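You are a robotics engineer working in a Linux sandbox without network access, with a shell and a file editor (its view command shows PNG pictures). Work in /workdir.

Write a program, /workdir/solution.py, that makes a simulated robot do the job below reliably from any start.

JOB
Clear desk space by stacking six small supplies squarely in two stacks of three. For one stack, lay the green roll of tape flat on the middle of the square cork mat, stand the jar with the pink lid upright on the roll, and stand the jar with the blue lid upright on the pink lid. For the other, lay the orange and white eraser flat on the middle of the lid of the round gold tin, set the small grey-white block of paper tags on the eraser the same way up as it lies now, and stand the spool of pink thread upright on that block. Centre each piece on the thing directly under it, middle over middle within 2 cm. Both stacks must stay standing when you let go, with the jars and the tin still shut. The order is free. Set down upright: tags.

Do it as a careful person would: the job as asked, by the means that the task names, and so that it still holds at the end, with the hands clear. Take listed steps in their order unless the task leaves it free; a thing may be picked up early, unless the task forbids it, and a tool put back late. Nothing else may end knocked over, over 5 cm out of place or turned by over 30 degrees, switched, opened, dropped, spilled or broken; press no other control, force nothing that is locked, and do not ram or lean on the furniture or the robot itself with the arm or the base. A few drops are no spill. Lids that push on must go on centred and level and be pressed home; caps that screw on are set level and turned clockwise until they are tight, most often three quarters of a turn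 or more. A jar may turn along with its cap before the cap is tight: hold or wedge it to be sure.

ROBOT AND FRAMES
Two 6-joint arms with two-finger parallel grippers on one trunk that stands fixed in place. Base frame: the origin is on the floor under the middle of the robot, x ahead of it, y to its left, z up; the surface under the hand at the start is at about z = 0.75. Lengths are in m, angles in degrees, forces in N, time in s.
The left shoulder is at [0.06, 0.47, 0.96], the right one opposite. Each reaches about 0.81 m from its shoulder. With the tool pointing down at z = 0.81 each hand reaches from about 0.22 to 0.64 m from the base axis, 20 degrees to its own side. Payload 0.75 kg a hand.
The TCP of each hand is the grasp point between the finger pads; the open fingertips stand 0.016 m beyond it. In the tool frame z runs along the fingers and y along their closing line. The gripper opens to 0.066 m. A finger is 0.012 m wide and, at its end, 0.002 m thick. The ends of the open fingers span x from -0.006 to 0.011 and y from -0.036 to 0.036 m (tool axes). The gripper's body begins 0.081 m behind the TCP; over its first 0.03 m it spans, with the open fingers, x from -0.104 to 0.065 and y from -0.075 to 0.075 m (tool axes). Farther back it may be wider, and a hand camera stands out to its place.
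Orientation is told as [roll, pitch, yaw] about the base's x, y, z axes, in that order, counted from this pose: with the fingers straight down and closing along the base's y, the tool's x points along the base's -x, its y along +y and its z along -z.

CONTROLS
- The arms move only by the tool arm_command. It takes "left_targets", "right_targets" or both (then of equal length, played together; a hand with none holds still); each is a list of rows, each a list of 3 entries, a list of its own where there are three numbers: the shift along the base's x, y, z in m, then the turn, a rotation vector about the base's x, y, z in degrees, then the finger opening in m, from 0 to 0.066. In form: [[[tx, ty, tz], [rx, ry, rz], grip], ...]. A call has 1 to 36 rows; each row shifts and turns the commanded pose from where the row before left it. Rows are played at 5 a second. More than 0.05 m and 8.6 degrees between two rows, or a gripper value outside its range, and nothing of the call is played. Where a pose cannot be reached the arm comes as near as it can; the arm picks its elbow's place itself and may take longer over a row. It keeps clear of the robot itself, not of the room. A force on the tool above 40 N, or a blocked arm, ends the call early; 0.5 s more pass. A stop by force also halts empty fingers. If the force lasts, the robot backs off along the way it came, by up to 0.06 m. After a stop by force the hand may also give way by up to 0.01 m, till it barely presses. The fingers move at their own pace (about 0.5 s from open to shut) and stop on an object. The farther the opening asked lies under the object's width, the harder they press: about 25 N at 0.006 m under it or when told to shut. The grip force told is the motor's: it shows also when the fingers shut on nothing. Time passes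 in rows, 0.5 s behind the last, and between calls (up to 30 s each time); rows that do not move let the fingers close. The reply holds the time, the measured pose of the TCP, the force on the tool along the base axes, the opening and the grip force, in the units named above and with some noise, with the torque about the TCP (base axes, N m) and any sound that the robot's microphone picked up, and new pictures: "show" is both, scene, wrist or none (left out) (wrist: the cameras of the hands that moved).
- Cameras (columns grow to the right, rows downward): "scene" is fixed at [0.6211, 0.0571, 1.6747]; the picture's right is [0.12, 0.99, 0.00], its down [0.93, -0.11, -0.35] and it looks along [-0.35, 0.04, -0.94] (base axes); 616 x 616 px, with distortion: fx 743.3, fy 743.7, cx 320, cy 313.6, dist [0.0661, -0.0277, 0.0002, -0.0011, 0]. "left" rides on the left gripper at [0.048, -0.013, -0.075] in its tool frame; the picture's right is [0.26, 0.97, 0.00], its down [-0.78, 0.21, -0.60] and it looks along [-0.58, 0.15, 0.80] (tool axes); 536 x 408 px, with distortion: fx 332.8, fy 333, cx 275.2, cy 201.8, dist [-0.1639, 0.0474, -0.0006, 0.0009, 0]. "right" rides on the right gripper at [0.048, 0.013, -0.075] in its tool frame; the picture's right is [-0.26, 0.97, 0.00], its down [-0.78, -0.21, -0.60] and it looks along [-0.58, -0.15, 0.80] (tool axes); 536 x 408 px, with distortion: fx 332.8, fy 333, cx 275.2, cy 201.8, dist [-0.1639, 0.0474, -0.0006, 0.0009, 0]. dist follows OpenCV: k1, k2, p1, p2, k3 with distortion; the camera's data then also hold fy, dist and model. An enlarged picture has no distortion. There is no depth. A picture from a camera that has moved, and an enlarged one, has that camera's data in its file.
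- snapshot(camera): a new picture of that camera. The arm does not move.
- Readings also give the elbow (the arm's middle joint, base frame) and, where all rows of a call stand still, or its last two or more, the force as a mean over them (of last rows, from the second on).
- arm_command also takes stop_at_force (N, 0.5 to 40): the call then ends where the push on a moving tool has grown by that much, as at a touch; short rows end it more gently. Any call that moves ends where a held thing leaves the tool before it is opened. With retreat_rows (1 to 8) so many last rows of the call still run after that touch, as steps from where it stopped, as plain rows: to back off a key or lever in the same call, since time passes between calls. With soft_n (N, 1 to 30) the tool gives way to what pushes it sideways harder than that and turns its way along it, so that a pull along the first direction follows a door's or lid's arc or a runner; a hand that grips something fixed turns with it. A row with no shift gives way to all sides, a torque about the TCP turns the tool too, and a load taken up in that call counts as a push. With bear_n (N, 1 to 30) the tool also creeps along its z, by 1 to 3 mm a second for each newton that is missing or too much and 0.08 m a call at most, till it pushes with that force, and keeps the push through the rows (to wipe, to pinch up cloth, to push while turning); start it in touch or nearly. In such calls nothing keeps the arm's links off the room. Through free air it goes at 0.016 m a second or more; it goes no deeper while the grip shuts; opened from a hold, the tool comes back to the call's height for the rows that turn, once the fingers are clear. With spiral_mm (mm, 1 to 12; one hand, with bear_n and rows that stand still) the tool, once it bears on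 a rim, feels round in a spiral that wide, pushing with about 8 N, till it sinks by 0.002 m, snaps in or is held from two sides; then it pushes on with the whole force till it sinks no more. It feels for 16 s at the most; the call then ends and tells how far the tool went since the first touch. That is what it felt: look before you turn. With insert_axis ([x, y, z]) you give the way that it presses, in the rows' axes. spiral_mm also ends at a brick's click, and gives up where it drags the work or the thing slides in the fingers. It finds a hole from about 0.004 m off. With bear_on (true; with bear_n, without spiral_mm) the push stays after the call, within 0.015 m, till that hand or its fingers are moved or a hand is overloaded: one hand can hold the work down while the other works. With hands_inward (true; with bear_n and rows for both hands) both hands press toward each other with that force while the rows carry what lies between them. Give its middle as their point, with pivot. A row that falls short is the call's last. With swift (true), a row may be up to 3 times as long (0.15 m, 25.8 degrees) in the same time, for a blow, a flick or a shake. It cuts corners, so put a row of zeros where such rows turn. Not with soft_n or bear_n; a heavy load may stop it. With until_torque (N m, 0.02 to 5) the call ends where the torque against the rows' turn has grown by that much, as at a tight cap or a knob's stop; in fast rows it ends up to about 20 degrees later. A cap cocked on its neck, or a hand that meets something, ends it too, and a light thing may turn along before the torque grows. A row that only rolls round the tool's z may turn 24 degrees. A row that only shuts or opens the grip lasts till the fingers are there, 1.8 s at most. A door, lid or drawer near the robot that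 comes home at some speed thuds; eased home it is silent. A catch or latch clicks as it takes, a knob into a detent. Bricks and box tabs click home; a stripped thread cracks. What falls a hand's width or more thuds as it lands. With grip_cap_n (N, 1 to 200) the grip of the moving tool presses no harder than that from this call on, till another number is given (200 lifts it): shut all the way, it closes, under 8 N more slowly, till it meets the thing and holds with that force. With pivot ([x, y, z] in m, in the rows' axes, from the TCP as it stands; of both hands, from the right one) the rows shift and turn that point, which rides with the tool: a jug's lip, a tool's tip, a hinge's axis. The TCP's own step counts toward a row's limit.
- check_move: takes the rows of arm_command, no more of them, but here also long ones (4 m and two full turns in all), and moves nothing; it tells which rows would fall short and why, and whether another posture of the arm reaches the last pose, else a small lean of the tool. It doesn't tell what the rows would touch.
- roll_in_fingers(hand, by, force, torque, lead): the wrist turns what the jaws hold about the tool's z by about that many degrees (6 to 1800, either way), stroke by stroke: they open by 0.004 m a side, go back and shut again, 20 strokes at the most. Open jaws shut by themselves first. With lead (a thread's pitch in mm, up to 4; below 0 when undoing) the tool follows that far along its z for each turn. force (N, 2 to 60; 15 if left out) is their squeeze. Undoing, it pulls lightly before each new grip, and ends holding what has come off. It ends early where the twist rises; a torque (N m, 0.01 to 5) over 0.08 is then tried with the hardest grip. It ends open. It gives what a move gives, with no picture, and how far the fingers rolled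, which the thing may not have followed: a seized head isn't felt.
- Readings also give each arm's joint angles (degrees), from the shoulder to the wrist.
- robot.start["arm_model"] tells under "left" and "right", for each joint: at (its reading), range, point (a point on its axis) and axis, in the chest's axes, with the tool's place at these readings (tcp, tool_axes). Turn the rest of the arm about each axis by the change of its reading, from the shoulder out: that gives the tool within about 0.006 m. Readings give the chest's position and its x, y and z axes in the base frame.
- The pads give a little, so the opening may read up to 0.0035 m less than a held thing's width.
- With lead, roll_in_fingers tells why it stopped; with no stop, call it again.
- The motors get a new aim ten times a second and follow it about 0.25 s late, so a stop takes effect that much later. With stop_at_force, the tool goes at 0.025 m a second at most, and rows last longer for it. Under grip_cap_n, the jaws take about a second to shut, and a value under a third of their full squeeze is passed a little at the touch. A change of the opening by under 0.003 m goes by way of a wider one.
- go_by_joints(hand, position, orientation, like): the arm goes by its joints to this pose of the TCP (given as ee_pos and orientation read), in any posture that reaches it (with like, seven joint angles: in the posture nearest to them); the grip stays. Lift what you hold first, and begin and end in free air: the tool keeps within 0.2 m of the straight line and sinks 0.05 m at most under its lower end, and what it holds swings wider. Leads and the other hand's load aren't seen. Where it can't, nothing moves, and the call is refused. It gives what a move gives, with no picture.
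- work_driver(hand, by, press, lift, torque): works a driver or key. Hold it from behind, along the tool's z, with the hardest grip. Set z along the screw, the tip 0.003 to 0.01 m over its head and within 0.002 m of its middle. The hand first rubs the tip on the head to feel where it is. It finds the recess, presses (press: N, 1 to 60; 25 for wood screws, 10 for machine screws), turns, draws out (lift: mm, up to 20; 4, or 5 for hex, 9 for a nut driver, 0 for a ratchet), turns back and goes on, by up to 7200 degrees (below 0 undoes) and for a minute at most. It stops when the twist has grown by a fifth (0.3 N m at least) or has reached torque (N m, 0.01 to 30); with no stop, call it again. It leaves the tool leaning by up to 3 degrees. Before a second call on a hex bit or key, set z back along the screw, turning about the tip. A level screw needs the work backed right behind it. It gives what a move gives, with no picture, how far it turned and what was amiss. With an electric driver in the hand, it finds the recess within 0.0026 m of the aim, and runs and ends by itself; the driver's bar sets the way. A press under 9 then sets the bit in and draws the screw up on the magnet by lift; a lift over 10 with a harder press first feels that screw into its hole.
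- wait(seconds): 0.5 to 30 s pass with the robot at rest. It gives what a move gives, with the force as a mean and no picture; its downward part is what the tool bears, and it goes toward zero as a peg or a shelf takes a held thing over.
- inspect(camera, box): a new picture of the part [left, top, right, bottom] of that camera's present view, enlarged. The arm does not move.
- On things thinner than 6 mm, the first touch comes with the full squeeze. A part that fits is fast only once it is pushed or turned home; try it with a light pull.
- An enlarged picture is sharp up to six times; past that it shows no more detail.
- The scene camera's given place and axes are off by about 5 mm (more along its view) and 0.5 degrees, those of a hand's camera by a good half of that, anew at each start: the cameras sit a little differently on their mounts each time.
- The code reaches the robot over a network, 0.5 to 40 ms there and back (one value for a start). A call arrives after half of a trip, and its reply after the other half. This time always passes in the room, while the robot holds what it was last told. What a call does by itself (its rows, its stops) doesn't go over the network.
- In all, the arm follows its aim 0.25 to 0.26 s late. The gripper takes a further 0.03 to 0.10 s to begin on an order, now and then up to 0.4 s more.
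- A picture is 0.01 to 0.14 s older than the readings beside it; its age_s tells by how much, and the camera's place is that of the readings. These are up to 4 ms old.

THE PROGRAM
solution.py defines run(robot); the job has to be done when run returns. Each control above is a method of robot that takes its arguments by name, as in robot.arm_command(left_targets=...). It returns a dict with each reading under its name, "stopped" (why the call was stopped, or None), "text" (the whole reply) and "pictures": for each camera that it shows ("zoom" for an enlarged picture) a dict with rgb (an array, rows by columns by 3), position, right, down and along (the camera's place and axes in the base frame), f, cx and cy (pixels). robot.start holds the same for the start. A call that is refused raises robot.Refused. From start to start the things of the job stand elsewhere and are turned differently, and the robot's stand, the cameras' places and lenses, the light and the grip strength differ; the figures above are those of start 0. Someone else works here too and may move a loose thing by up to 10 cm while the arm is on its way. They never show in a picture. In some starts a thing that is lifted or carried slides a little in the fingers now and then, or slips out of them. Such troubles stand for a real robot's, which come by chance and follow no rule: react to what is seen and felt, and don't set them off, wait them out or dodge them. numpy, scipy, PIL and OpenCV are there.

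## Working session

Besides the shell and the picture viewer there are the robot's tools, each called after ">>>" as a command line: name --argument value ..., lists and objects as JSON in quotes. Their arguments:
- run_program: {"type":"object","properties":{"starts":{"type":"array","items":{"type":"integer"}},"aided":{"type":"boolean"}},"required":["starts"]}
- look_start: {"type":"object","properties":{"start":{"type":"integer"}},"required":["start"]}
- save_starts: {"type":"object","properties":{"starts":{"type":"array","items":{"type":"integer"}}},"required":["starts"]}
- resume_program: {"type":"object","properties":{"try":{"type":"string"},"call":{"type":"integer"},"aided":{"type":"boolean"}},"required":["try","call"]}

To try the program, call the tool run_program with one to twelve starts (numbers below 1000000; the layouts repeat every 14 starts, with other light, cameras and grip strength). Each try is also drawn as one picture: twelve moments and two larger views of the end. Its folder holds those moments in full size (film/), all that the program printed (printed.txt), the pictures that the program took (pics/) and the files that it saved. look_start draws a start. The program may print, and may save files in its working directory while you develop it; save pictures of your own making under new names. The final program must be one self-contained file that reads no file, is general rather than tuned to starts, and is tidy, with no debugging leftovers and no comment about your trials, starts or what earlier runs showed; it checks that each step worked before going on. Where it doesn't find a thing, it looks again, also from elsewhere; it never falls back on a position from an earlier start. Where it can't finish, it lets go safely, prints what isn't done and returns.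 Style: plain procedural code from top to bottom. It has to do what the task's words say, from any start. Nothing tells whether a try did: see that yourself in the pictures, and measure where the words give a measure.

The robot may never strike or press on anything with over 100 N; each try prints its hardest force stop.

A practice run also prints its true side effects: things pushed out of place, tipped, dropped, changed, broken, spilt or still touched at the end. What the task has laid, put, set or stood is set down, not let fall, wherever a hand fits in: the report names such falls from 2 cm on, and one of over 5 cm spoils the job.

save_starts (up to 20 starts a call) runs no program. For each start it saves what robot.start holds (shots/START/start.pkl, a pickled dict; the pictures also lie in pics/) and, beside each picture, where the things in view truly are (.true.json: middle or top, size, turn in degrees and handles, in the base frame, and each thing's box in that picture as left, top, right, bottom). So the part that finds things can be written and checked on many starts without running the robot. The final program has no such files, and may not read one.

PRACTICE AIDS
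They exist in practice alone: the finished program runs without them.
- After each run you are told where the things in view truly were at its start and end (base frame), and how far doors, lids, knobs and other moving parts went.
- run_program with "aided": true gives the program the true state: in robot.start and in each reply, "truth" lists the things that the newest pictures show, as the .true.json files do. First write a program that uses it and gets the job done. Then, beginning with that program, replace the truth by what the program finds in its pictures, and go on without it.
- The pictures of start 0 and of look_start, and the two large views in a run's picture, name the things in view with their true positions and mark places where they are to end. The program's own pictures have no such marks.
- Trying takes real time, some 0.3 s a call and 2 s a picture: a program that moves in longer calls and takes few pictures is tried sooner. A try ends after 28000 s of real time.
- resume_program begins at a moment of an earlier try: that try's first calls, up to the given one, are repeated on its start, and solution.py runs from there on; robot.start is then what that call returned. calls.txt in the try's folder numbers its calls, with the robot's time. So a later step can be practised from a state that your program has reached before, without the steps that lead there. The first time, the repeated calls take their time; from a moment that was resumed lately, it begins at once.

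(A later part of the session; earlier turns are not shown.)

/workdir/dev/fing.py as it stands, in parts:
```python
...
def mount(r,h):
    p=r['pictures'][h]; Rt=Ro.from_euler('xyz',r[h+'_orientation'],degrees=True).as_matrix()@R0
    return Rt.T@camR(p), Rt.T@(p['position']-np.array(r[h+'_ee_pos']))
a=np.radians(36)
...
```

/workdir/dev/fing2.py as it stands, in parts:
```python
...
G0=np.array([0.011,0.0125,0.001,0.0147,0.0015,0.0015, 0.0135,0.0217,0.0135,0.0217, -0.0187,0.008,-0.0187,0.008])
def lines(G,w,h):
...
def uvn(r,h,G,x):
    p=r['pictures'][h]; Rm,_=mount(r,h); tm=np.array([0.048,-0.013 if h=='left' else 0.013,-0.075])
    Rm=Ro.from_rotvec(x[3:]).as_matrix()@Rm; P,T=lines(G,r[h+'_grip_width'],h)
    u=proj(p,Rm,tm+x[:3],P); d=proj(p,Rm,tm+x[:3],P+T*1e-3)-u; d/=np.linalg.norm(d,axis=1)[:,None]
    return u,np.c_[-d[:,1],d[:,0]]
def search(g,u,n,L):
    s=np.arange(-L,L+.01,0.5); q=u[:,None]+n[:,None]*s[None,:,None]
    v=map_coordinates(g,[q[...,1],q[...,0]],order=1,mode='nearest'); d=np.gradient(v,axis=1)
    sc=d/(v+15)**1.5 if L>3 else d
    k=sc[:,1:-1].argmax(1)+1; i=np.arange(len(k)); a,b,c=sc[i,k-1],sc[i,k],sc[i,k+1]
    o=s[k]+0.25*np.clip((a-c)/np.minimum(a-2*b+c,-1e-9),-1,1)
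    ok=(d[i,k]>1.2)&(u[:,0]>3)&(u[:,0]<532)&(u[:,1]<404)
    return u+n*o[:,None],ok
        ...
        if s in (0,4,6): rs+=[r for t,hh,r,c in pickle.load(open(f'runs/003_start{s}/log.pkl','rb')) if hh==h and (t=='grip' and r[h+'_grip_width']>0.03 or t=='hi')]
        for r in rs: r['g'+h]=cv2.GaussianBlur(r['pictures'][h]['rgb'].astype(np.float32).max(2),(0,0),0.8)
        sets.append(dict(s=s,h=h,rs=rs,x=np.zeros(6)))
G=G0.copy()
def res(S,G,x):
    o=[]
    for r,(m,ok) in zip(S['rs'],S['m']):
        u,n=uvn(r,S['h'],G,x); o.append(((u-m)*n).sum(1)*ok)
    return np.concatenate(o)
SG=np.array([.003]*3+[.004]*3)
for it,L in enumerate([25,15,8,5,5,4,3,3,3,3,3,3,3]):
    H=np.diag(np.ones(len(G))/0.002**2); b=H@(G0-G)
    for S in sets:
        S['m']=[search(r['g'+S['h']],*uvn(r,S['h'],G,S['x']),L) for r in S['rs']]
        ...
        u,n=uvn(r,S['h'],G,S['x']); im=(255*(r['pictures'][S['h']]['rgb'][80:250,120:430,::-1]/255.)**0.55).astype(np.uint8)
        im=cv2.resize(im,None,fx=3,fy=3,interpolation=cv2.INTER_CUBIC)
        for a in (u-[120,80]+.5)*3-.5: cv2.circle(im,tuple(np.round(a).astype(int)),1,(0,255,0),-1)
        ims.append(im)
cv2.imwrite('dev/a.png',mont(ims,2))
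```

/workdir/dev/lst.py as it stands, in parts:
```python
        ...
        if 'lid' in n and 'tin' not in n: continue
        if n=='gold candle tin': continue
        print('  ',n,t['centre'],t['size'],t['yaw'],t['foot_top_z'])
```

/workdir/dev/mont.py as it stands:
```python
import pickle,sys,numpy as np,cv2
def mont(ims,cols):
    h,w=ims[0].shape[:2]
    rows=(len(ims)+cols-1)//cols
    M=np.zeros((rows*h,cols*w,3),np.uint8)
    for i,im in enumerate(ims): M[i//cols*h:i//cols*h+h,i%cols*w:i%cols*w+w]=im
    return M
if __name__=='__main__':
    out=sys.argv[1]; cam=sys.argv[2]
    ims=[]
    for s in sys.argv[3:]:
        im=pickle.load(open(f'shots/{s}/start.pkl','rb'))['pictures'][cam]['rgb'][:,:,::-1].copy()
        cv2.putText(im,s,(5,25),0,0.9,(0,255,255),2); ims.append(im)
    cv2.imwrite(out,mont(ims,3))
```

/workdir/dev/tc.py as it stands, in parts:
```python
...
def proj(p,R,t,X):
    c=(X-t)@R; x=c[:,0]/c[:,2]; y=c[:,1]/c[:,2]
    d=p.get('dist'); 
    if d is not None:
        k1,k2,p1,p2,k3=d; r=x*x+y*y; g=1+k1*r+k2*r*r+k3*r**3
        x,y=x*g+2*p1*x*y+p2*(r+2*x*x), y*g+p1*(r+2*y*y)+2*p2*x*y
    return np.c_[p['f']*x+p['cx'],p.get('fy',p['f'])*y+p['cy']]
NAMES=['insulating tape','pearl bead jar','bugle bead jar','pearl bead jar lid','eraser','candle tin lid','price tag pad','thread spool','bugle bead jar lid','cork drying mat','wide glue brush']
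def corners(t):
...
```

View /workdir/dev/a.png

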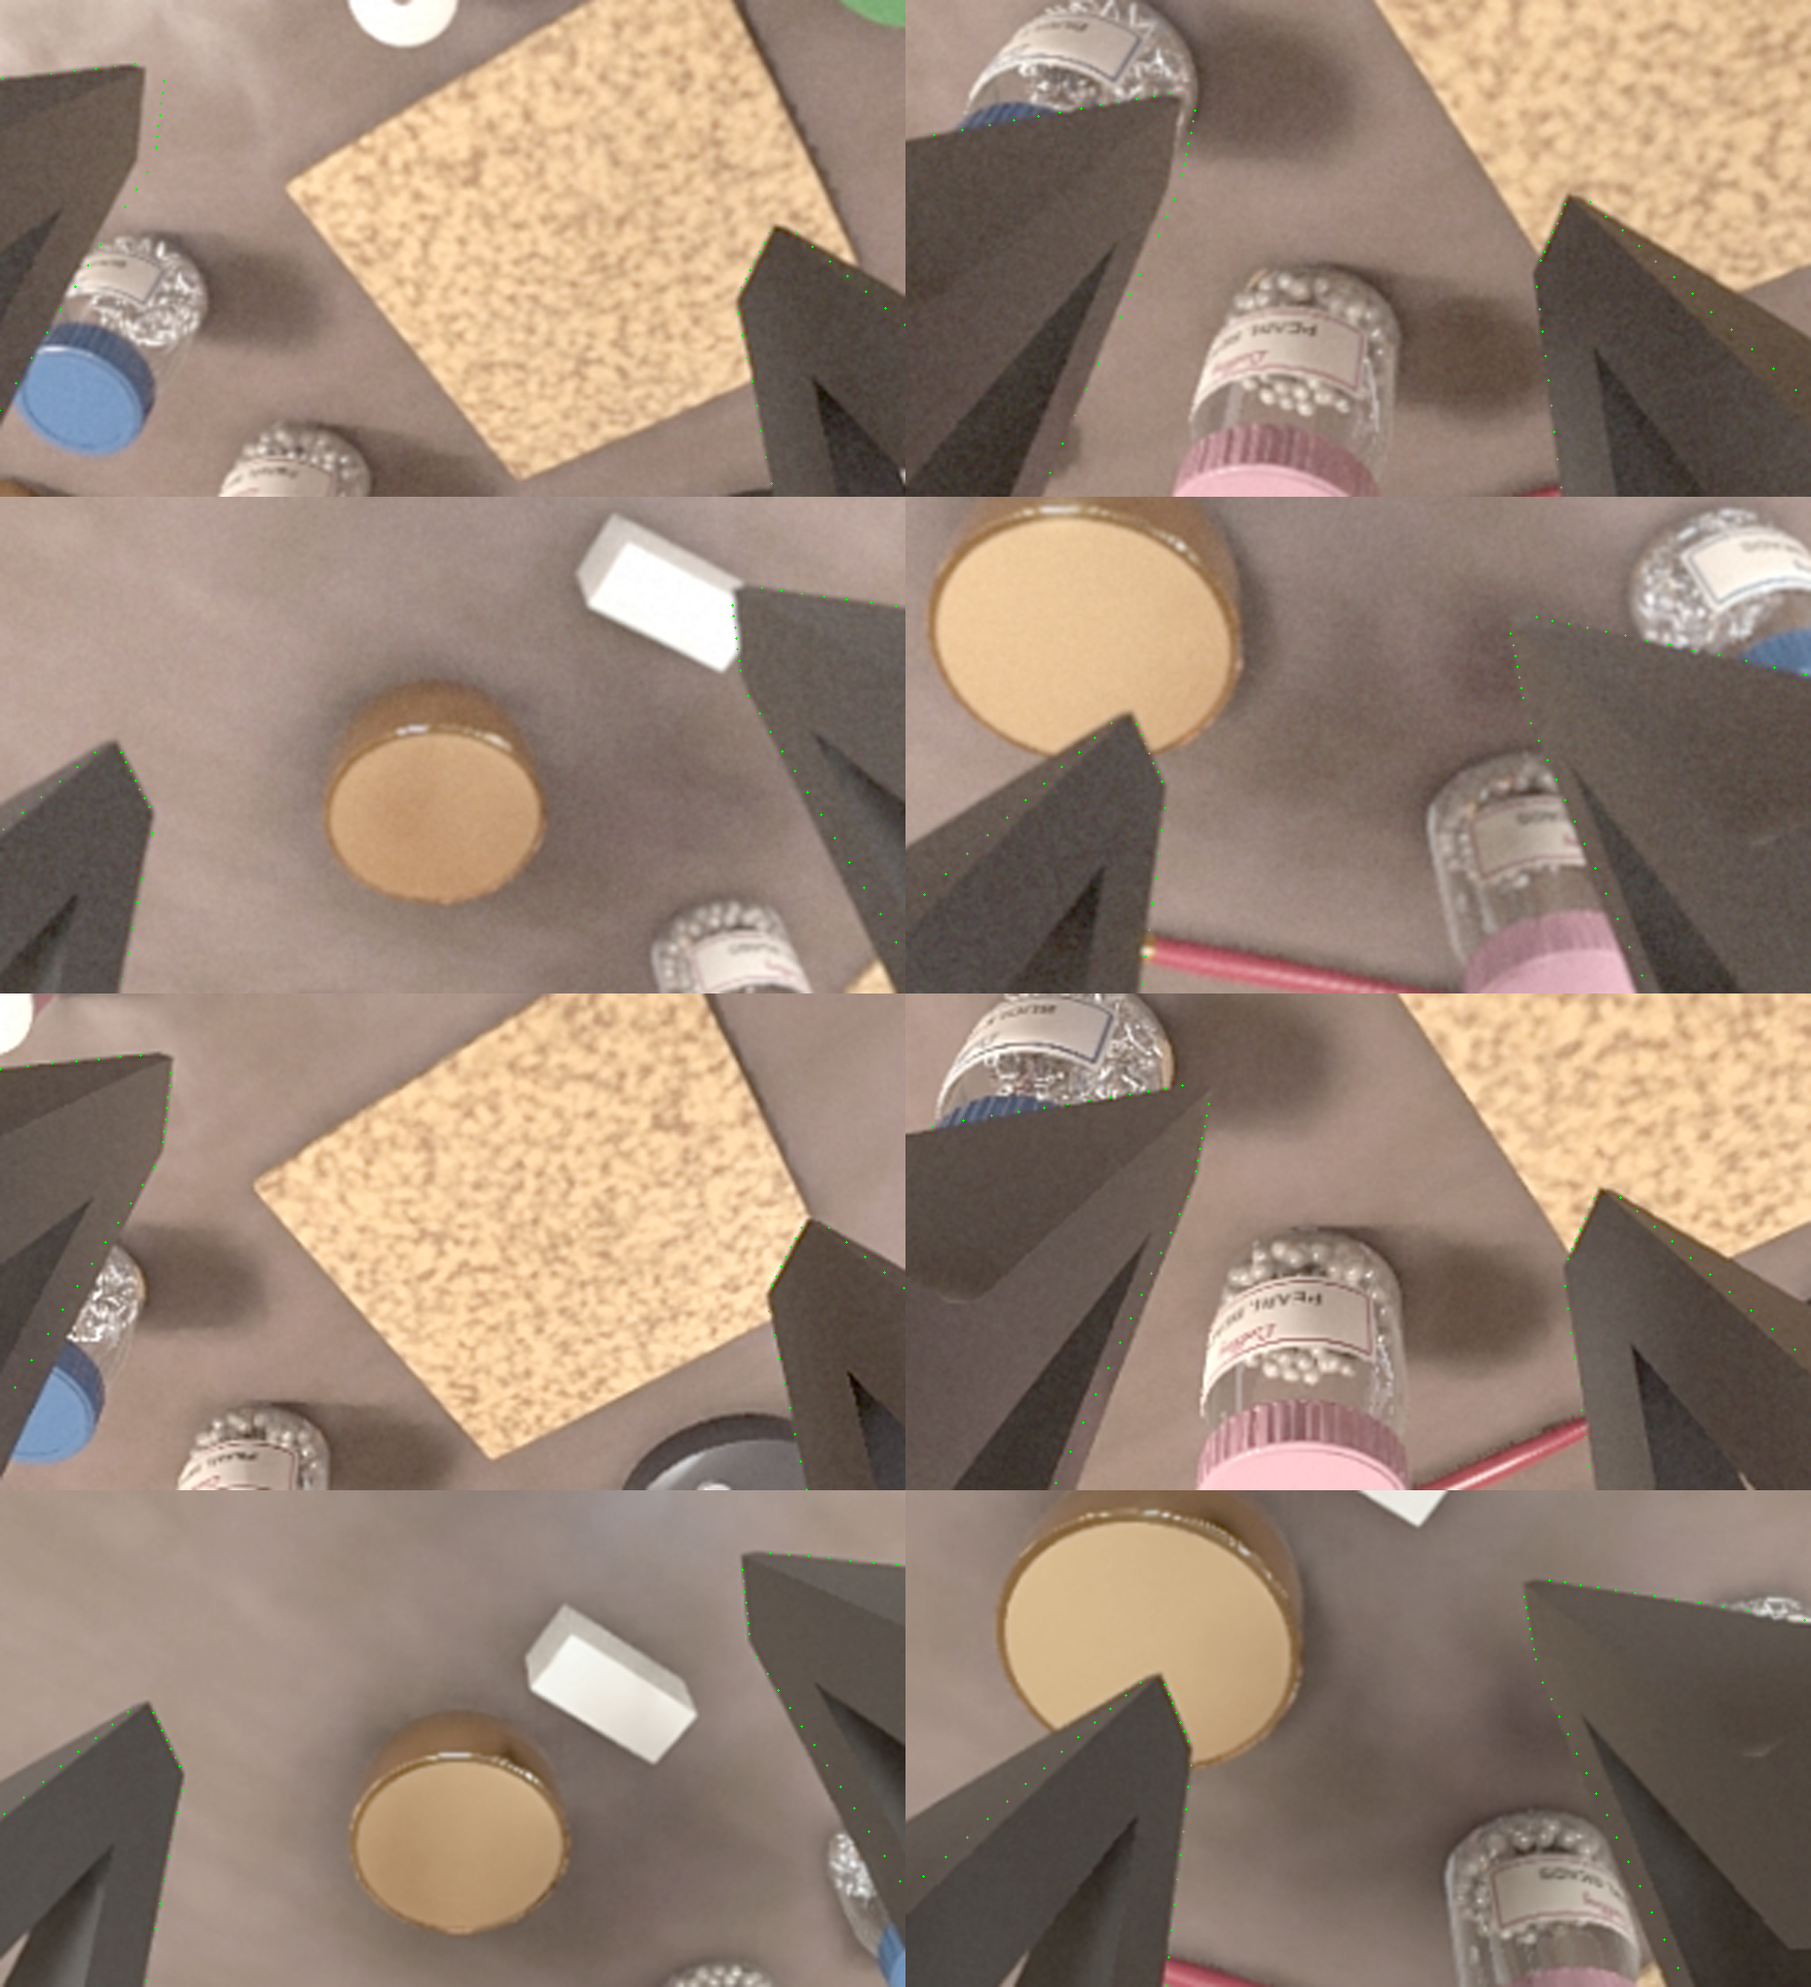

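```bash
cd /workdir; python3 - <<'E'
s=open('dev/fing2.py').read()
s=s.replace("sc=d/(v+15)**1.5 if L>3 else d","sc=d")
s=s.replace("r['pictures'][h]['rgb'].astype(np.float32).max(2)","r['pictures'][h]['rgb'].astype(np.float32)[:,:,0]")
s=s.replace("G=G0.copy()","""G=G0.copy()
import itertools
def grid(S):
    h=S['h']; rs=[r for r in S['rs'] if r[h+'_grip_width']>0.065]; r=rs[0]; g=np.clip(np.max([q['g'+h] for q in rs],0),30,75)
    p=r['pictures'][h]; Rm,_=mount(r,h); tm=np.array([0.048,-0.013 if h=='left' else 0.013,-0.075]); P,T=lines(G,0.066,h); n=uvn(r,h,G,np.zeros(6))[1]
    a=np.arange(-.007,.0071,.0006); D=np.array(list(itertools.product(a,a,np.arange(-.012,.0121,.0012))))@Rm.T
    u=proj(p,Rm,tm,(P[None]-D[:,None]).reshape(-1,3)).reshape(len(D),-1,2)
    f=lambda q:g[np.clip(q[...,1]+.5,0,407).astype(int),np.clip(q[...,0]+.5,0,535).astype(int)]
    S['x'][:3]=D[(f(u+3*n)-f(u-3*n)).mean(1).argmax()]; S['x'][3:]=0
""")
s=s.replace("[25,15,8,5,5,4,3,3,3,3,3,3,3]):","[6,6,6,6,6,6,5,5,4,4,3,3,3,3,3,3,3,3]):\n    if it in (0,9):\n        for S in sets: grid(S)").replace("3<it<12","3<it<17")
s=s.replace("fx=3,fy=3","fx=2,fy=2").replace(")*3-.5",")*2-.5").replace("mont(ims,2)","mont(ims,3)")
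open('dev/fing2.py','w').write(s)
E
python3 dev/fing2.py
```

```text
[  5.72  18.57  -1.16  18.52   6.55   8.92  11.28  26.65  14.79  14.2  -22.76   8.29 -20.29   5.09]
[  5.39  20.55  -1.44  20.04   5.33   7.41  12.08  25.21  16.68   8.1  -22.55   6.93 -21.94   4.58]
[  6.23  20.56  -1.24  19.88   3.02   4.35  12.48  24.45  18.04   4.09 -23.95   6.65 -24.59   6.1 ]
[  6.98  19.29  -1.11  18.6    2.2    2.56  12.93  23.5   18.39   3.11 -25.12   6.73 -24.97   6.47]
[  7.58  17.99  -1.3   17.3    1.9    1.26  13.66  21.71  17.27   7.69 -25.3    6.69 -24.28   6.05]
[  8.63  15.82  -1.43  15.69   1.49   0.74  15.24  17.56  15.9   14.46 -23.95   6.21 -24.6    6.52]
[  8.67  15.64  -1.45  15.7    1.57   0.84  15.29  17.44  15.43  16.72 -23.98   6.21 -24.59   6.51]
[  8.65  15.63  -1.45  15.7    1.64   0.95  15.26  17.53  15.34  17.14 -24.01   6.22 -24.44   6.42]
[  8.67  15.63  -1.45  15.71   1.6    0.88  15.26  17.55  15.34  17.13 -23.99   6.21 -24.46   6.43]
[  8.66  15.63  -1.45  15.71   1.61   0.9   15.26  17.55  15.34  17.15 -23.98   6.21 -24.46   6.43]
[  8.66  15.63  -1.45  15.71   1.61   0.89  15.26  17.56  15.34  17.14 -23.98   6.2  -24.46   6.43]
[  8.66  15.63  -1.45  15.71   1.61   0.9   15.26  17.55  15.34  17.14 -23.98   6.2  -24.46   6.43]
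[  8.66  15.63  -1.45  15.71   1.61   0.9   15.25  17.56  15.34  17.14 -23.98   6.2  -24.46   6.43]
0 left [-0.7   0.39  1.2 ] [-0.07 -0.05 -0.07] 0.21 [-0.86  0.71 -0.16]
0 right [1.09 1.8  0.49] [-0.45  0.06 -0.18] 0.19 [ 1.12 -0.67  1.11]
1 left [-0.94 -0.89 -0.99] [ 0.27 -0.05 -0.28] 0.09 [1.46 1.11 0.15]
1 right [ 1.51 -2.75 -0.39] [-0.07 -0.06 -0.04] 0.08 [-0.81 -0.59  1.19]
2 left [ 4.75  0.85 -6.93] [ 0.03  0.12 -0.33] 0.09 [ 1.5  -0.06  0.25]
2 right [ 1.52 -0.54 -0.15] [ 0.27  0.06 -0.28] 0.08 [-0.76  0.14  0.89]
3 left [ 6.65  0.18 -4.37] [-0.02  0.02 -0.13] 0.12 [-1.24  0.81  0.22]
3 right [ 1.67 -2.46 -2.91] [-0.11  0.01 -0.03] 0.16 [ 0.99 -0.72  0.88]
4 left [ 4.29  1.39 -3.87] [ 0.28 -0.04  0.11] 0.18 [ 1.5  -0.36  0.25]
4 right [-1.68 -0.73 -0.07] [ 0.17 -0.1  -0.37] 0.18 [-0.61 -0.23  0.94]
5 left [-2.56  1.95  4.28] [-0.05  0.09  0.05] 0.1 [ 1.02 -1.29  0.16]
5 right [-1.47 -2.65  2.31] [-0.09  0.04  0.08] 0.11 [-0.01  0.94  1.11]
6 left [-4.06  2.14  8.85] [ 0.28 -0.09  0.86] 0.34 [ 1.39  0.99 -0.05]
6 right [ 0.74  0.   -5.55] [-0.07  0.19 -0.18] 0.22 [-1.01 -0.34  1.13]
[ 0.63  0.6   0.14 -0.57  0.3  -0.53] [ 0.06 -0.71 -0.38 -0.14 -0.27 -0.6 ] [2.57 2.03 3.18 2.81 1.9  3.43] 0.34409269542667253
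```

```bash
cd /workdir; mkdir -p dev/src; cat > dev/src/10_things.py <<'E'
"""Stack six desk supplies in two stacks of three.

The scene camera maps the desk by fitting a simple solid model of each thing to the picture.
The hand cameras fit the same models to learn where the fingers truly are and how a held thing
sits in them. Each piece is taken, carried and set down by touch, and looked at again afterwards.
"""
import itertools

import cv2
import numpy as np
from scipy.spatial.transform import Rotation

# ---------------------------------------------------------------- the things

DESK_Z = 0.75
DESK_AREA = ((0.17, 0.68), (-0.42, 0.53))
UP = np.array([0.0, 0.0, 1.0])
STACKS = (("mat", "tape", "pink jar", "blue jar"), ("tin", "eraser", "tags", "spool"))


def disc(radius, low, high, top, side, hole=0.0, rings=()):
    """An upright cylinder with the colours of its ends and side, and circles seen on its ends."""
    return dict(radius=radius, low=low, high=high, top=top, side=side, hole=hole, rings=rings)


def block(x_from, x_to, width, high, colour):
    """A box that lies along the thing's x."""
    return dict(radius=None, low=0.0, high=high, top=colour, side=colour,
                middle=np.array([(x_from + x_to) / 2, 0, high / 2]),
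                half=np.array([x_to - x_from, width, high]) / 2)


# A thing's frame has its origin in the middle of its foot. Glass has no colour.
PARTS = {
    "mat": [block(-0.075, 0.075, 0.15, 0.0055, "gold")],
    "tape": [disc(0.031, 0, 0.019, "green", "green", hole=0.016, rings=(0.016, 0.019))],
    "pink jar": [disc(0.028, 0, 0.062, None, None), disc(0.0262, 0.066, 0.0795, "pink", "pink")],
    "blue jar": [disc(0.024, 0, 0.052, None, None), disc(0.0213, 0.056, 0.0695, "blue", "blue")],
    "tin": [disc(0.035, 0, 0.014, None, None), disc(0.0368, 0.014, 0.0335, "shiny", "gold", rings=(0.034,))],
    "eraser": [block(-0.031, 0.0095, 0.022, 0.012, "orange"), block(0.0095, 0.031, 0.021, 0.0115, "white")],
    "tags": [block(-0.025, 0.025, 0.022, 0.024, "white")],
    "spool": [disc(0.014, 0, 0.003, "white", None), disc(0.012, 0.003, 0.04, None, "pink"),
              disc(0.014, 0.04, 0.043, "white", None, rings=(0.0033,))],
}
HEIGHT = {name: max(part["high"] for part in parts) for name, parts in PARTS.items()}


# ---------------------------------------------------------------- geometry

def unit(vectors):
    return vectors / np.maximum(np.linalg.norm(vectors, axis=-1, keepdims=True), 1e-12)


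def turn(rotation_vector):
    return Rotation.from_rotvec(rotation_vector).as_matrix()


def turn_vector(rotation):
    return Rotation.from_matrix(rotation).as_rotvec()


def about(axis, degrees):
    return Rotation.from_euler(axis, degrees, degrees=True).as_matrix()


def pose_of(position, rotation=np.eye(3)):
    pose = np.eye(4)
    pose[:3, :3], pose[:3, 3] = rotation, position
    return pose


def inverse(pose):
    return pose_of(-pose[:3, 3] @ pose[:3, :3], pose[:3, :3].T)


def to_world(pose, points):
    return points @ pose[:3, :3].T + pose[:3, 3]


def to_local(pose, points):
    return (points - pose[:3, 3]) @ pose[:3, :3]


def shifted(pose, shift):
    return pose_of(pose[:3, 3] + shift, pose[:3, :3])


def nudged(pose, step, pivot):
    """The pose shifted by step[:3] and turned by step[3:] about the pivot."""
    rotation = turn(step[3:])
    return pose_of(pivot + step[:3] + rotation @ (pose[:3, 3] - pivot), rotation @ pose[:3, :3])


def step_between(start, end):
    """The shift and the rotation vector that lead from one pose to another."""
    return np.r_[end[:3, 3] - start[:3, 3], turn_vector(end[:3, :3] @ start[:3, :3].T)]


def middle_of(name, pose):
    return to_world(pose, UP * HEIGHT[name] / 2)


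def distance_to(name, pose, points):
    """How far the points lie from the thing's surface; negative inside it."""
    local = to_local(pose, points)
    nearest = np.inf
    for part in PARTS[name]:
        if part["radius"]:
            radial = np.hypot(local[..., 0], local[..., 1])
            across = np.maximum(radial - part["radius"], part["hole"] - radial if part["hole"] else -1.0)
            gaps = np.stack([across, np.maximum(local[..., 2] - part["high"], part["low"] - local[..., 2])], -1)
        else:
            gaps = np.abs(local - part["middle"]) - part["half"]
        nearest = np.minimum(nearest, np.linalg.norm(np.maximum(gaps, 0), axis=-1) + np.minimum(gaps.max(-1), 0))
    return nearest


def disc_samples(part):
    """Edge samples (point, tangent, both faces' normals) and face samples (point, normal, colour)."""
    edges, faces = [], []
    radius, inner = part["radius"], max(part["rings"]) if part["hole"] else 0.2 * part["radius"]
    for k, angle in enumerate(np.arange(36) * np.pi / 18):
        out = np.array([np.cos(angle), np.sin(angle), 0])
        for z, normal in ((part["high"], UP), (part["low"], -UP)):
            if part["top"]:
                edges.append((out * radius + UP * z, np.cross(UP, out), normal, out))
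            edges += [(out * ring + UP * z, np.cross(UP, out), normal, normal)
                      for ring in part["rings"] if ring > 0.01 or k % 4 == 0]
            faces.append((out * (inner + (radius - inner) * (0.3 + 0.2 * (k % 3))) + UP * z, normal, part["top"]))
        z = part["low"] + (part["high"] - part["low"]) * (0.25 + 0.25 * (k % 3))
        faces.append((out * radius + UP * z, out, part["side"]))
    return edges, faces


def block_samples(part):
    """As disc_samples, for a box."""
    edges, faces = [], []
    axes, half = np.eye(3), part["half"]
    for a, b, c in ((0, 1, 2), (1, 2, 0), (2, 0, 1)):
        count = int(np.clip(half[a] / 0.0017, 1, 28))
        for sign_b, sign_c in itertools.product((-1, 1), repeat=2):
            edges += [(part["middle"] + half * (t * axes[a] + sign_b * axes[b] + sign_c * axes[c]),
                       axes[a], sign_b * axes[b], sign_c * axes[c]) for t in np.linspace(-1, 1, count + 2)[1:-1]]
        for sign, s, t in itertools.product((-1, 1), *[np.linspace(-0.65, 0.65, 4)] * 2):
            faces.append((part["middle"] + half * (sign * axes[a] + s * axes[b] + t * axes[c]),
                          sign * axes[a], part["top"] if min(half[b], half[c]) > 0.004 else None))
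    return edges, faces


def model_of(name):
    edges, faces = [], []
    for part in PARTS[name]:
        more_edges, more_faces = disc_samples(part) if part["radius"] else block_samples(part)
        edges += more_edges
        faces += [face for face in more_faces if face[2]]
    return dict(edges=np.array(edges), faces=np.array([face[:2] for face in faces]),
                colours=np.array([face[2] for face in faces]))


MODELS = {name: model_of(name) for name in PARTS}


E
cat > dev/src/20_vision.py <<'E'
# ---------------------------------------------------------------- pictures

def view_of(picture):
    """A picture freed of distortion, with its camera's pose and a mask of the pixels that count."""
    rgb = np.ascontiguousarray(picture["rgb"], np.uint8)
    lens = np.array([[picture["f"], 0, picture["cx"]], [0, picture.get("fy", picture["f"]), picture["cy"]], [0, 0, 1]])
    dist = np.array(picture["dist"], float) if "dist" in picture else np.zeros(5)
    pad = 50 if dist[0] < -0.05 else 4
    wide = lens + np.array([[0, 0, pad], [0, 0, pad], [0, 0, 0]])
    rows, columns = rgb.shape[:2]
    u, v = cv2.initUndistortRectifyMap(lens, dist, None, wide, (columns + 2 * pad, rows + 2 * pad), cv2.CV_32F)
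    axes = turn(turn_vector(np.array([picture["right"], picture["down"], picture["along"]], float).T))
    image = cv2.remap(rgb.astype(np.float32), u, v, cv2.INTER_LINEAR, borderMode=cv2.BORDER_REPLICATE)
    return dict(image=cv2.GaussianBlur(image, (0, 0), 0.7), lens=wide, pose=pose_of(picture["position"], axes),
                free=(u > 2) & (v > 2) & (u < columns - 3) & (v < rows - 3), maps={})


def project(view, points):
    seen = to_local(view["pose"], points) @ view["lens"].T
    return seen[..., :2] / np.maximum(seen[..., 2:], 1e-4)


def pixel_values(layer, pixels):
    columns = np.clip(pixels[..., 0] + 0.5, 0, layer.shape[1] - 1).astype(int)
    rows = np.clip(pixels[..., 1] + 0.5, 0, layer.shape[0] - 1).astype(int)
    return layer[rows, columns]


def pixels_per_metre(view, point):
    return view["lens"][0, 0] / max(to_local(view["pose"], point)[2], 0.03)


def edge_normals(view, points, tangents):
    along = unit(project(view, points + 1e-4 * tangents) - project(view, points))
    return np.stack([-along[..., 1], along[..., 0]], -1)


def ramp(values, zero, one):
    return np.clip((values - zero) / (one - zero), 0, 1)


def colour_map(view, colour):
    """For each pixel, from 0 to 1, how well it matches the named colour."""
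    if colour not in view["maps"]:
        hue, saturation, value = cv2.split(cv2.cvtColor(view["image"] / 255, cv2.COLOR_RGB2HSV))

        def tint(middle, width, least_saturation, least_value):
            return (ramp(np.abs((hue - middle + 180) % 360 - 180), width + 6, width)
                    * ramp(saturation, least_saturation - 0.1, least_saturation)
                    * ramp(value, 0.6 * least_value, least_value))

        white = ramp(saturation, 0.36, 0.26) * ramp(value - saturation, 0.1, 0.3)
        gold = tint(32, 13, 0.42, 0.2)
        view["maps"].update(green=tint(115, 40, 0.35, 0.12), blue=tint(215, 22, 0.35, 0.12),
                            pink=tint(342, 19, 0.24, 0.2), orange=tint(24, 14, 0.62, 0.35), gold=gold,
                            white=white, shiny=np.maximum(gold, ramp(value, 0.75, 0.9)))
    return view["maps"][colour]


def edge_map(view, blur):
    """For each pixel, the doubled direction of its edge as a complex number, of length 1 at a clear edge."""
    blur = 1.5 ** np.clip(np.round(np.log(blur) / np.log(1.5)), -1, 4)
    if blur not in view["maps"]:
        image = cv2.GaussianBlur(view["image"], (0, 0), blur)
        scale = 2.5 * np.hypot(blur, 1.0) / 8 / (image.mean(2, keepdims=True) + 30)
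        slope = (cv2.Sobel(image, cv2.CV_32F, 1, 0) + 1j * cv2.Sobel(image, cv2.CV_32F, 0, 1)) * scale
        view["maps"][blur] = ((slope ** 2).mean(2) / ((np.abs(slope) ** 2).mean(2) + 0.12 ** 2)).astype(np.complex64)
    return view["maps"][blur]


def unhidden(points, eye, things):
    """Which of the points no thing hides from the eye."""
    rays = unit(eye - points)
    steps = np.r_[np.arange(0.0015, 0.03, 0.0015), np.arange(0.03, 0.2, 0.005)]
    trail = points[:, None] + rays[:, None] * steps[:, None]
    shown = np.ones(len(points), bool)
    for name, pose in things.items():
        near = np.linalg.norm(np.cross(middle_of(name, pose) - points, rays), axis=1) < 0.055
        if name != "mat" and near.any():
            shown[near] &= distance_to(name, pose, trail[near]).min(1) > -0.0003
    return shown


def outline(view, name, pose, things):
    """The edges and coloured faces of a thing that should show from this camera."""
    model, eye = MODELS[name], to_local(pose, view["pose"][:3, 3])
    edges, faces = model["edges"], model["faces"]
    edges = edges[np.einsum("ijk,ik->ij", edges[:, 2:], eye - edges[:, 0]).max(1) > 0, :2]
    for part in PARTS[name]:
        if part["radius"] and part["side"] and np.hypot(*eye[:2]) > 1.2 * part["radius"]:
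            count = int((part["high"] - part["low"]) * np.hypot(*unit(eye)[:2]) / 0.003)
            for sign, z in itertools.product((-1, 1), np.linspace(part["low"], part["high"], count + 2)[1:-1]):
                angle = np.arctan2(eye[1], eye[0]) + sign * np.arccos(part["radius"] / np.hypot(*eye[:2]))
                edges = np.r_[edges, [[(part["radius"] * np.cos(angle), part["radius"] * np.sin(angle), z), UP]]]
    facing = (faces[:, 1] * unit(eye - faces[:, 0])).sum(1)
    points = to_world(pose, np.r_[edges[:, 0], faces[:, 0]])
    own = unhidden(points, view["pose"][:3, 3], {name: pose}) & np.r_[np.ones(len(edges), bool), facing > 0.25]
    shown = own & unhidden(points, view["pose"][:3, 3], {n: p for n, p in things.items() if n != name})
    edge_shown, face_shown = shown[:len(edges)], shown[len(edges):]
    return dict(edges=points[:len(edges)][edge_shown], tangents=edges[edge_shown, 1] @ pose[:3, :3].T,
                faces=points[len(edges):][face_shown], colours=model["colours"][face_shown],
                facing=facing[face_shown], whole=max(own[:len(edges)].sum(), 1))


def colour_match(view, shape, shifts):
    """For each shift of the outline, how well its faces show their colours; the worst colour counts most."""
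    pixels = project(view, shape["faces"] + shifts[:, None])
    weights = pixel_values(view["free"], pixels) * shape["facing"] ** 2
    match = np.minimum(weights.sum(1), 1.0)
    for colour in set(shape["colours"]):
        own = shape["colours"] == colour
        hits = (pixel_values(colour_map(view, colour), pixels[:, own]) * weights[:, own]).sum(1)
        match = match * (hits + 1) / (weights[:, own].sum(1) + 1)
    return match


def best_shift(view, name, pose, shifts, tolerance, things):
    """Of the shifts of this pose, the one that best matches the picture: (score, pose)."""
    shape = outline(view, name, pose, things)
    if len(shape["edges"]) < 8:
        return 0.0, pose
    colour = colour_match(view, shape, shifts)
    likely = colour >= 0.6 * colour.max()
    shifts, colour = shifts[likely], colour[likely]
    pixels = project(view, shape["edges"] + shifts[:, None])
    normals = edge_normals(view, shape["edges"], shape["tangents"]) @ [1, -1j]
    layer = edge_map(view, 0.6 * tolerance * pixels_per_metre(view, middle_of(name, pose)))
    free = pixel_values(view["free"], pixels)
    agreement = ((pixel_values(layer, pixels) * normals ** 2).real * free).sum(1)
    scores = colour * agreement / (0.8 * free.sum(1) + 0.2 * len(normals))
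    return scores.max(), shifted(pose, shifts[scores.argmax()])


def find_edges(view, pixels, normals, reach, dark_inside=False):
    """How many pixels along each normal the clearest edge nearby lies, and whether there is one."""
    steps = np.arange(-np.ceil(reach) - 1, np.ceil(reach) + 1.1, 0.5)
    trail = (pixels[:, None] + normals[:, None] * steps[:, None]).astype(np.float32)
    sideways = (normals[:, None, ::-1] * [1, -1]).astype(np.float32)
    profile = sum(cv2.remap(view["image"], trail + k * sideways, None, cv2.INTER_LINEAR) for k in (-1, 0, 1)) / 3
    slope = profile[:, 2:] - profile[:, :-2]
    strength = np.maximum(slope[..., 0], 0) if dark_inside else np.sqrt((slope ** 2).mean(2))
    before, here, after = strength[:, :-2], strength[:, 1:-1], strength[:, 2:]
    peaks = (here >= before) & (here > after) & (here > 2.0)
    best = (peaks * np.sqrt(here) * np.exp(-(steps[2:-2] / reach) ** 2)).argmax(1)
    before, here, after, found = (layer[np.arange(len(best)), best] for layer in (before, here, after, peaks))
    return steps[2:-2][best] + 0.25 * found * (before - after) / np.minimum(before - 2 * here + after, -1e-6), found


def edge_equations(view, points, tangents, reach, dark_inside=False):
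    """For edge points in view: the points, how their pixel moves with them, their miss and its weight."""
    pixels = project(view, points)
    free = pixel_values(view["free"], pixels)
    points, pixels = points[free], pixels[free]
    if not len(points):
        return points, points, np.zeros(0), np.zeros(0)
    normals = edge_normals(view, points, tangents[free])
    misses, found = find_edges(view, pixels, normals, reach, dark_inside)
    slopes = np.stack([((project(view, points + 1e-5 * axis) - pixels) * normals).sum(1) / 1e-5
                       for axis in np.eye(3)], 1)
    return points, slopes, misses, found / (1 + (misses / (0.4 * reach)) ** 2)


def fit(view, things, slack, camera_slack=None, pivot=None, first_reach=0.003):
    """Moves the things named in slack, and the camera if it has slack, till their edges meet the picture's.

    A slack holds the expected errors of a pose: three shifts in m and three turns in radians.
    """
    things, names = dict(things), list(slack)
    pivot = view["pose"][:3, 3] if pivot is None else pivot
    spread = np.concatenate([np.zeros(6) if camera_slack is None else camera_slack] + [slack[n] for n in names])
    total = np.zeros(len(spread))
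    for k, reach in enumerate(np.geomspace(first_reach, 0.0009, 9)):
        if k % 4 == 0:
            shapes = {n: (outline(view, n, things[n], things), inverse(things[n])) for n in names}
        matrix, vector = np.eye(len(spread)), -total
        for i, name in enumerate(names):
            shape, middle = shapes[name][0], middle_of(name, things[name])
            moved = things[name] @ shapes[name][1]
            scale = pixels_per_metre(view, middle)
            points, slopes, misses, weights = edge_equations(
                view, to_world(moved, shape["edges"]), shape["tangents"] @ moved[:3, :3].T, max(reach * scale, 1.5))
            rows = np.zeros((len(points), len(spread)))
            rows[:, :6] = -np.c_[slopes, np.cross(points - pivot, slopes)]
            rows[:, 6 * i + 6:6 * i + 12] = np.c_[slopes, np.cross(points - middle, slopes)]
            rows, weights = rows * spread, weights / (0.5 + (0.0004 * scale) ** 2)
            matrix, vector = matrix + rows.T @ (rows * weights[:, None]), vector + rows.T @ (weights * misses)
        change = np.linalg.solve(matrix, vector)
        total += change
        steps = (change * spread).reshape(-1, 6)
        view["pose"] = nudged(view["pose"], steps[0], pivot)
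        for name, step in zip(names, steps[1:]):
            things[name] = nudged(things[name], step, middle_of(name, things[name]))
    return things


def likeness(view, name, pose, things):
    """How well the picture shows the thing at this pose, and what share of it is in sight; both 0 to 1."""
    shape = outline(view, name, pose, things)
    reach = max(0.0012 * pixels_per_metre(view, middle_of(name, pose)), 1.8)
    points, _, misses, weights = edge_equations(view, shape["edges"], shape["tangents"], reach)
    if len(points) < 8:
        return 0.0, 0.0
    free = pixel_values(view["free"], project(view, shape["edges"]))
    normals = edge_normals(view, points, shape["tangents"][free])
    direction = pixel_values(edge_map(view, 0.7), project(view, points) + normals * misses[:, None])
    aligned = (direction * (normals @ [1, -1j]) ** 2).real > 0.7 * np.abs(direction)
    hits = (weights > 0) & (np.abs(misses) < 0.65 * reach) & aligned
    return hits.mean() * np.sqrt(colour_match(view, shape, np.zeros((1, 3)))[0]), len(points) / shape["whole"]


def level_shifts(radius, step):
    count = int(np.ceil(radius / step))
    return np.array([(x * step, y * step, 0) for x, y in itertools.product(range(-count, count + 1), repeat=2)])


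SLIDING = np.array([0.01, 0.01, 0, 0, 0, 0.2])
TURNS_TO_TRY = {"mat": range(0, 90, 3), "eraser": range(0, 360, 10), "tags": range(0, 180, 10)}


def search(view, name, resting, area, things):
    """Looks over an area for the thing, at the height and attitude of the resting pose: (likeness, pose)."""
    cell, step = (0.06, 0.004) if name == "mat" else (0.03, 0.002)
    others = {n: p for n, p in things.items() if n != name}
    centred = shifted(resting, -middle_of(name, resting) * [1, 1, 0])
    turns = TURNS_TO_TRY.get(name, (0,) if abs(resting[2, 2]) > 0.9 else range(0, 360, 10))
    seeds = []
    for x, y in itertools.product(*[np.arange(low + cell / 2, high + cell / 2, cell) for low, high in area]):
        spots = project(view, level_shifts(cell / 2, 2 * step) + [x, y, middle_of(name, resting)[2] + 0.0])
        seeds.append((x, y))
    found = []
    for x, y in seeds_of(view, name, centred, area, cell, step):
        found.append(max((best_shift(view, name, pose_of((x, y, 0), about("z", angle)) @ centred,
                                     level_shifts(cell / 2, step), step, others) for angle in turns), key=first))
    best = (0.0, resting)
    for score, pose in sorted(found, key=first, reverse=True)[:4]:
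        if score > 0.1:
            pose = fit(view, {**others, name: pose}, {name: SLIDING}, first_reach=1.5 * step)[name]
            match, share = likeness(view, name, pose, others)
            best = max(best, (match * ramp(share, 0.2, 0.6), pose), key=first)
    return best


def first(pair):
    return pair[0]


E
python3 - <<'E'
s=open('/workdir/dev/src/20_vision.py').read()
a=s.index("    seeds = []\n"); b=s.index("    found = []\n")
s=s[:a]+s[b:]
s=s.replace('''def search(view''','''def first(pair):
    return pair[0]


def likely_spots(view, name, centred, area, cell):
    """Places in the area, about a cell apart, where the thing's main colour shows with edges near it."""
    model = MODELS[name]
    faces = to_world(centred, model["faces"][model["colours"] == MAIN_COLOUR[name], 0])
    step, size = 0.002, np.ptp(faces[:, :2], axis=0).min()
    x, y = np.meshgrid(*[np.arange(low, high + step, step) for low, high in area])
    pixels = project(view, np.stack([x, y, np.full(x.shape, faces[:, 2].max())], -1))
    free = pixel_values(view["free"], pixels).astype(np.float32)
    colour = cv2.GaussianBlur(free * pixel_values(colour_map(view, MAIN_COLOUR[name]), pixels), (0, 0), 0.35 * size / step)
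    edges = cv2.GaussianBlur(free * np.abs(pixel_values(edge_map(view, 1.0), pixels)) ** 2, (0, 0), 0.7 * size / step)
    chance = colour * np.sqrt(edges) * (colour > 0.15)
    spots = []
    while len(spots) < 12 and chance.max() > 0:
        best = np.unravel_index(chance.argmax(), chance.shape)
        spots.append((x[best], y[best]))
        chance[np.maximum(np.abs(x - x[best]), np.abs(y - y[best])) < 0.8 * cell] = 0
    return spots


def search(view''',1)
s=s[:s.rindex('def first(pair)')]
s=s.replace("seeds_of(view, name, centred, area, cell, step)","likely_spots(view, name, centred, area, cell)")
s=s.replace('TURNS_TO_TRY = {','''MAIN_COLOUR = {"mat": "gold", "tape": "green", "pink jar": "pink", "blue jar": "blue",
               "tin": "shiny", "eraser": "orange", "tags": "white", "spool": "white"}
TURNS_TO_TRY = {''')
open('/workdir/dev/src/20_vision.py','w').write(s)
E
cat > dev/lib.py <<'E'
import glob,pickle,json,sys,time
sys.path.insert(0,'/workdir/dev')
for _f in sorted(glob.glob('/workdir/dev/src/*.py')): exec(compile(open(_f).read(),_f,'exec'))
from mont import mont
np.set_printoptions(suppress=True,precision=2,linewidth=200)
TN={'mat':'cork drying mat','tape':'insulating tape','pink jar':'pearl bead jar','blue jar':'bugle bead jar','tin':'gold candle tin','eraser':'eraser','tags':'price tag pad','spool':'thread spool'}
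def truth_of(lst):
    T={t['name']:t for t in lst if 'centre' in t and 'size' in t}
    if 'candle tin lid' in T and 'gold candle tin' not in T: T['gold candle tin']=dict(T['candle tin lid'],foot_top_z=[0.75,0])
    return {n:pose_of(T[k]['centre'][:2]+[T[k]['foot_top_z'][0]],about('z',T[k]['yaw'])) for n,k in TN.items() if k in T}
def truth_start(s):
    l=[]
    for k in (s%14,s%14+14):
        for c in ('scene','left','right'): l+=json.load(open(f'/workdir/shots/{k}/pics/000_{c}.true.json'))['things']
    return truth_of(l)
def draw(view,things,sc=1,text=''):
    im=view['image'][:,:,::-1].copy(); im[~view['free']]=im[~view['free']]*0.7+[40,0,0]
    im=cv2.resize(im.clip(0,255).astype(np.uint8),None,fx=sc,fy=sc,interpolation=cv2.INTER_CUBIC)
    for n,p in things.items():
        for u in (project(view,outline(view,n,p,things)['edges'])+.5)*sc-.5:
            if abs(u).max()<5000: cv2.circle(im,tuple(np.round(u*16).astype(int)),12,(255,255,0),-1,cv2.LINE_AA,4)
    cv2.putText(im,text,(5,18),0,0.55,(0,255,255),1)
    return im
def loadpic(f):
    p=json.load(open(f[:-4]+'.json')); p['rgb']=cv2.imread(f)[:,:,::-1]; return p
E
cat > dev/t_scene.py <<'E'
from lib import *
for s in map(int,sys.argv[1:]):
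    st=pickle.load(open(f'/workdir/shots/{s}/start.pkl','rb')); T=truth_start(s); v=view_of(st['pictures']['scene']); t0=time.time()
    R={n:search(v,n,pose_of((0,0,DESK_Z)),DESK_AREA,{}) for n in PARTS}
    E={n:(R[n][1]-T[n])[:2,3]*1000 for n in R}; m=np.median(list(E.values()),0)
    print(s,m.round(0),' | '.join('%s %.2f %.1f'%(n[:4],R[n][0],np.linalg.norm(E[n]-m)) for n in R),'%.1fs'%(time.time()-t0))
E
cd dev; python3 t_scene.py $(seq 0 19)
```

```text
0 [ 6. -7.] mat 0.91 0.3 | tape 0.84 1.2 | pink 0.98 0.8 | blue 0.84 0.2 | tin 0.46 336.9 | eras 0.54 0.8 | tags 0.73 1.4 | spoo 0.79 0.6 7.4s
1 [17. -7.] mat 0.33 280.2 | tape 0.88 5.7 | pink 0.81 1.3 | blue 0.80 1.7 | tin 0.68 0.7 | eras 0.58 0.9 | tags 0.76 1.7 | spoo 0.45 3.7 7.8s
2 [10.  6.] mat 0.97 0.5 | tape 0.92 0.7 | pink 0.76 0.5 | blue 0.75 1.7 | tin 0.34 276.1 | eras 0.88 0.4 | tags 0.60 315.8 | spoo 0.98 0.6 7.1s
3 [14. -5.] mat 0.95 1.6 | tape 0.69 2.6 | pink 0.84 0.4 | blue 0.81 1.5 | tin 0.33 344.4 | eras 0.48 1.4 | tags 0.70 0.8 | spoo 0.93 1.3 7.9s
4 [4. 1.] mat 0.96 2.1 | tape 0.88 0.8 | pink 0.72 6.6 | blue 0.87 0.5 | tin 0.48 336.4 | eras 0.63 1.1 | tags 0.74 284.4 | spoo 0.73 0.2 6.2s
5 [11. -3.] mat 0.75 2.5 | tape 0.93 2.3 | pink 0.94 1.4 | blue 0.81 0.3 | tin 0.36 264.3 | eras 0.68 1.2 | tags 0.57 1.3 | spoo 0.76 0.7 5.7s
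6 [-2. -2.] mat 0.84 0.8 | tape 0.90 2.0 | pink 0.89 0.8 | blue 0.85 0.0 | tin 0.52 1.4 | eras 0.73 1.5 | tags 0.80 0.9 | spoo 0.91 0.3 7.4s
7 [-2. -1.] mat 0.88 0.1 | tape 0.88 0.8 | pink 0.83 0.8 | blue 0.83 1.8 | tin 0.38 356.7 | eras 0.89 1.2 | tags 0.80 2.0 | spoo 0.98 0.1 9.0s
8 [-11.  -9.] mat 0.24 321.0 | tape 0.62 2.7 | pink 0.91 0.6 | blue 0.76 1.0 | tin 0.48 1.4 | eras 0.49 1.4 | tags 0.80 0.4 | spoo 0.89 1.0 8.3s
9 [-1.  5.] mat 0.62 1.0 | tape 0.87 1.7 | pink 0.83 1.2 | blue 0.83 1.1 | tin 0.39 262.6 | eras 0.65 0.6 | tags 0.83 1.1 | spoo 0.96 0.8 8.8s
10 [ 4. -6.] mat 0.73 0.1 | tape 0.84 0.3 | pink 0.75 0.8 | blue 0.75 0.3 | tin 0.58 1.4 | eras 0.56 0.8 | tags 0.52 273.6 | spoo 0.89 0.4 8.4s
11 [4. 2.] mat 0.33 26.0 | tape 0.92 2.6 | pink 0.74 2.2 | blue 0.72 2.1 | tin 0.46 0.8 | eras 0.40 2.1 | tags 0.74 1.4 | spoo 0.22 254.6 7.7s
12 [1. 5.] mat 0.86 1.1 | tape 0.89 1.4 | pink 0.93 1.2 | blue 0.92 0.7 | tin 0.34 260.0 | eras 0.63 0.1 | tags 0.94 1.5 | spoo 0.94 0.7 8.4s
13 [4. 1.] mat 0.99 1.3 | tape 0.92 3.0 | pink 0.94 0.7 | blue 0.90 0.7 | tin 0.42 340.1 | eras 0.64 3.8 | tags 0.75 4.2 | spoo 0.89 0.7 7.6s
14 [-4.  2.] mat 0.97 0.4 | tape 0.88 0.9 | pink 0.96 1.5 | blue 0.89 1.0 | tin 0.42 315.4 | eras 0.62 0.8 | tags 0.80 1.3 | spoo 0.77 0.2 8.9s
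15 [4. 7.] mat 0.98 0.8 | tape 0.96 2.0 | pink 0.88 1.0 | blue 0.88 0.8 | tin 0.41 262.0 | eras 0.63 0.5 | tags 0.76 1.0 | spoo 0.93 0.3 9.7s
16 [ 8. -3.] mat 0.61 2.8 | tape 0.00 362.5 | pink 0.96 2.0 | blue 0.77 0.3 | tin 0.38 333.8 | eras 0.81 0.3 | tags 0.59 1.9 | spoo 0.91 0.7 8.6s
17 [ 1. -2.] mat 0.98 0.9 | tape 0.91 1.6 | pink 0.80 0.7 | blue 0.91 0.9 | tin 0.38 335.6 | eras 0.57 1.8 | tags 0.96 1.5 | spoo 0.94 1.3 9.6s
18 [3. 4.] mat 0.72 0.9 | tape 0.94 2.1 | pink 0.98 1.6 | blue 0.83 0.2 | tin 0.40 332.2 | eras 0.65 1.6 | tags 0.86 282.8 | spoo 0.81 0.9 9.2s
19 [-3.  2.] mat 0.73 0.6 | tape 0.40 3.3 | pink 0.58 1.5 | blue 0.79 1.7 | tin 0.38 337.5 | eras 0.66 3.4 | tags 0.38 274.1 | spoo 0.94 1.7 9.6s
```

```bash
cd /workdir/dev; cat > t_zoom.py <<'E'
from lib import *
T=truth_start(9); ims=[]
for k,n in zip(range(4,11),['tape','pink jar','blue jar','eraser','tin','tags','spool']):
    if n=='tags': continue
    v=view_of(loadpic(f'../runs/002_start9/pics/{k:03d}_zoom.png'))
    sc,p=best_shift(v,n,T[n],level_shifts(0.012,0.001),0.001,{})
    p=fit(v,{n:p},{n:SLIDING})[n]; print(n,sc,likeness(v,n,p,{}),(p-T[n])[:3,3]*1000)
    z=3.5 if n=='spool' else 1.8
    u=(project(v,middle_of(n,p))*z).astype(int); im=draw(v,{n:p},z); ims.append(im[u[1]-300:u[1]+300,u[0]-300:u[0]+300])
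cv2.imwrite('a.png',mont(ims,3))
E
python3 t_zoom.py
```

```text
tape 0.5564359523278223 (np.float64(0.5634920634920635), np.float64(1.0)) [-2.9   7.05  0.  ]
pink jar 0.7576077135779125 (np.float64(0.9435234664616557), np.float64(1.0)) [-0.87  4.73  0.  ]
blue jar 0.7720961894832082 (np.float64(0.9038757270384702), np.float64(1.0)) [-1.13  4.82  0.  ]
eraser 0.7331875160663394 (np.float64(0.863195652165706), np.float64(1.0)) [-2.5   4.99  0.  ]
tin 0.7227853334063087 (np.float64(0.8932439155291089), np.float64(1.0)) [-0.75  4.5   0.  ]
spool 0.8721232936420292 (np.float64(0.970873786407767), np.float64(1.0)) [-2.38  5.43  0.  ]
```

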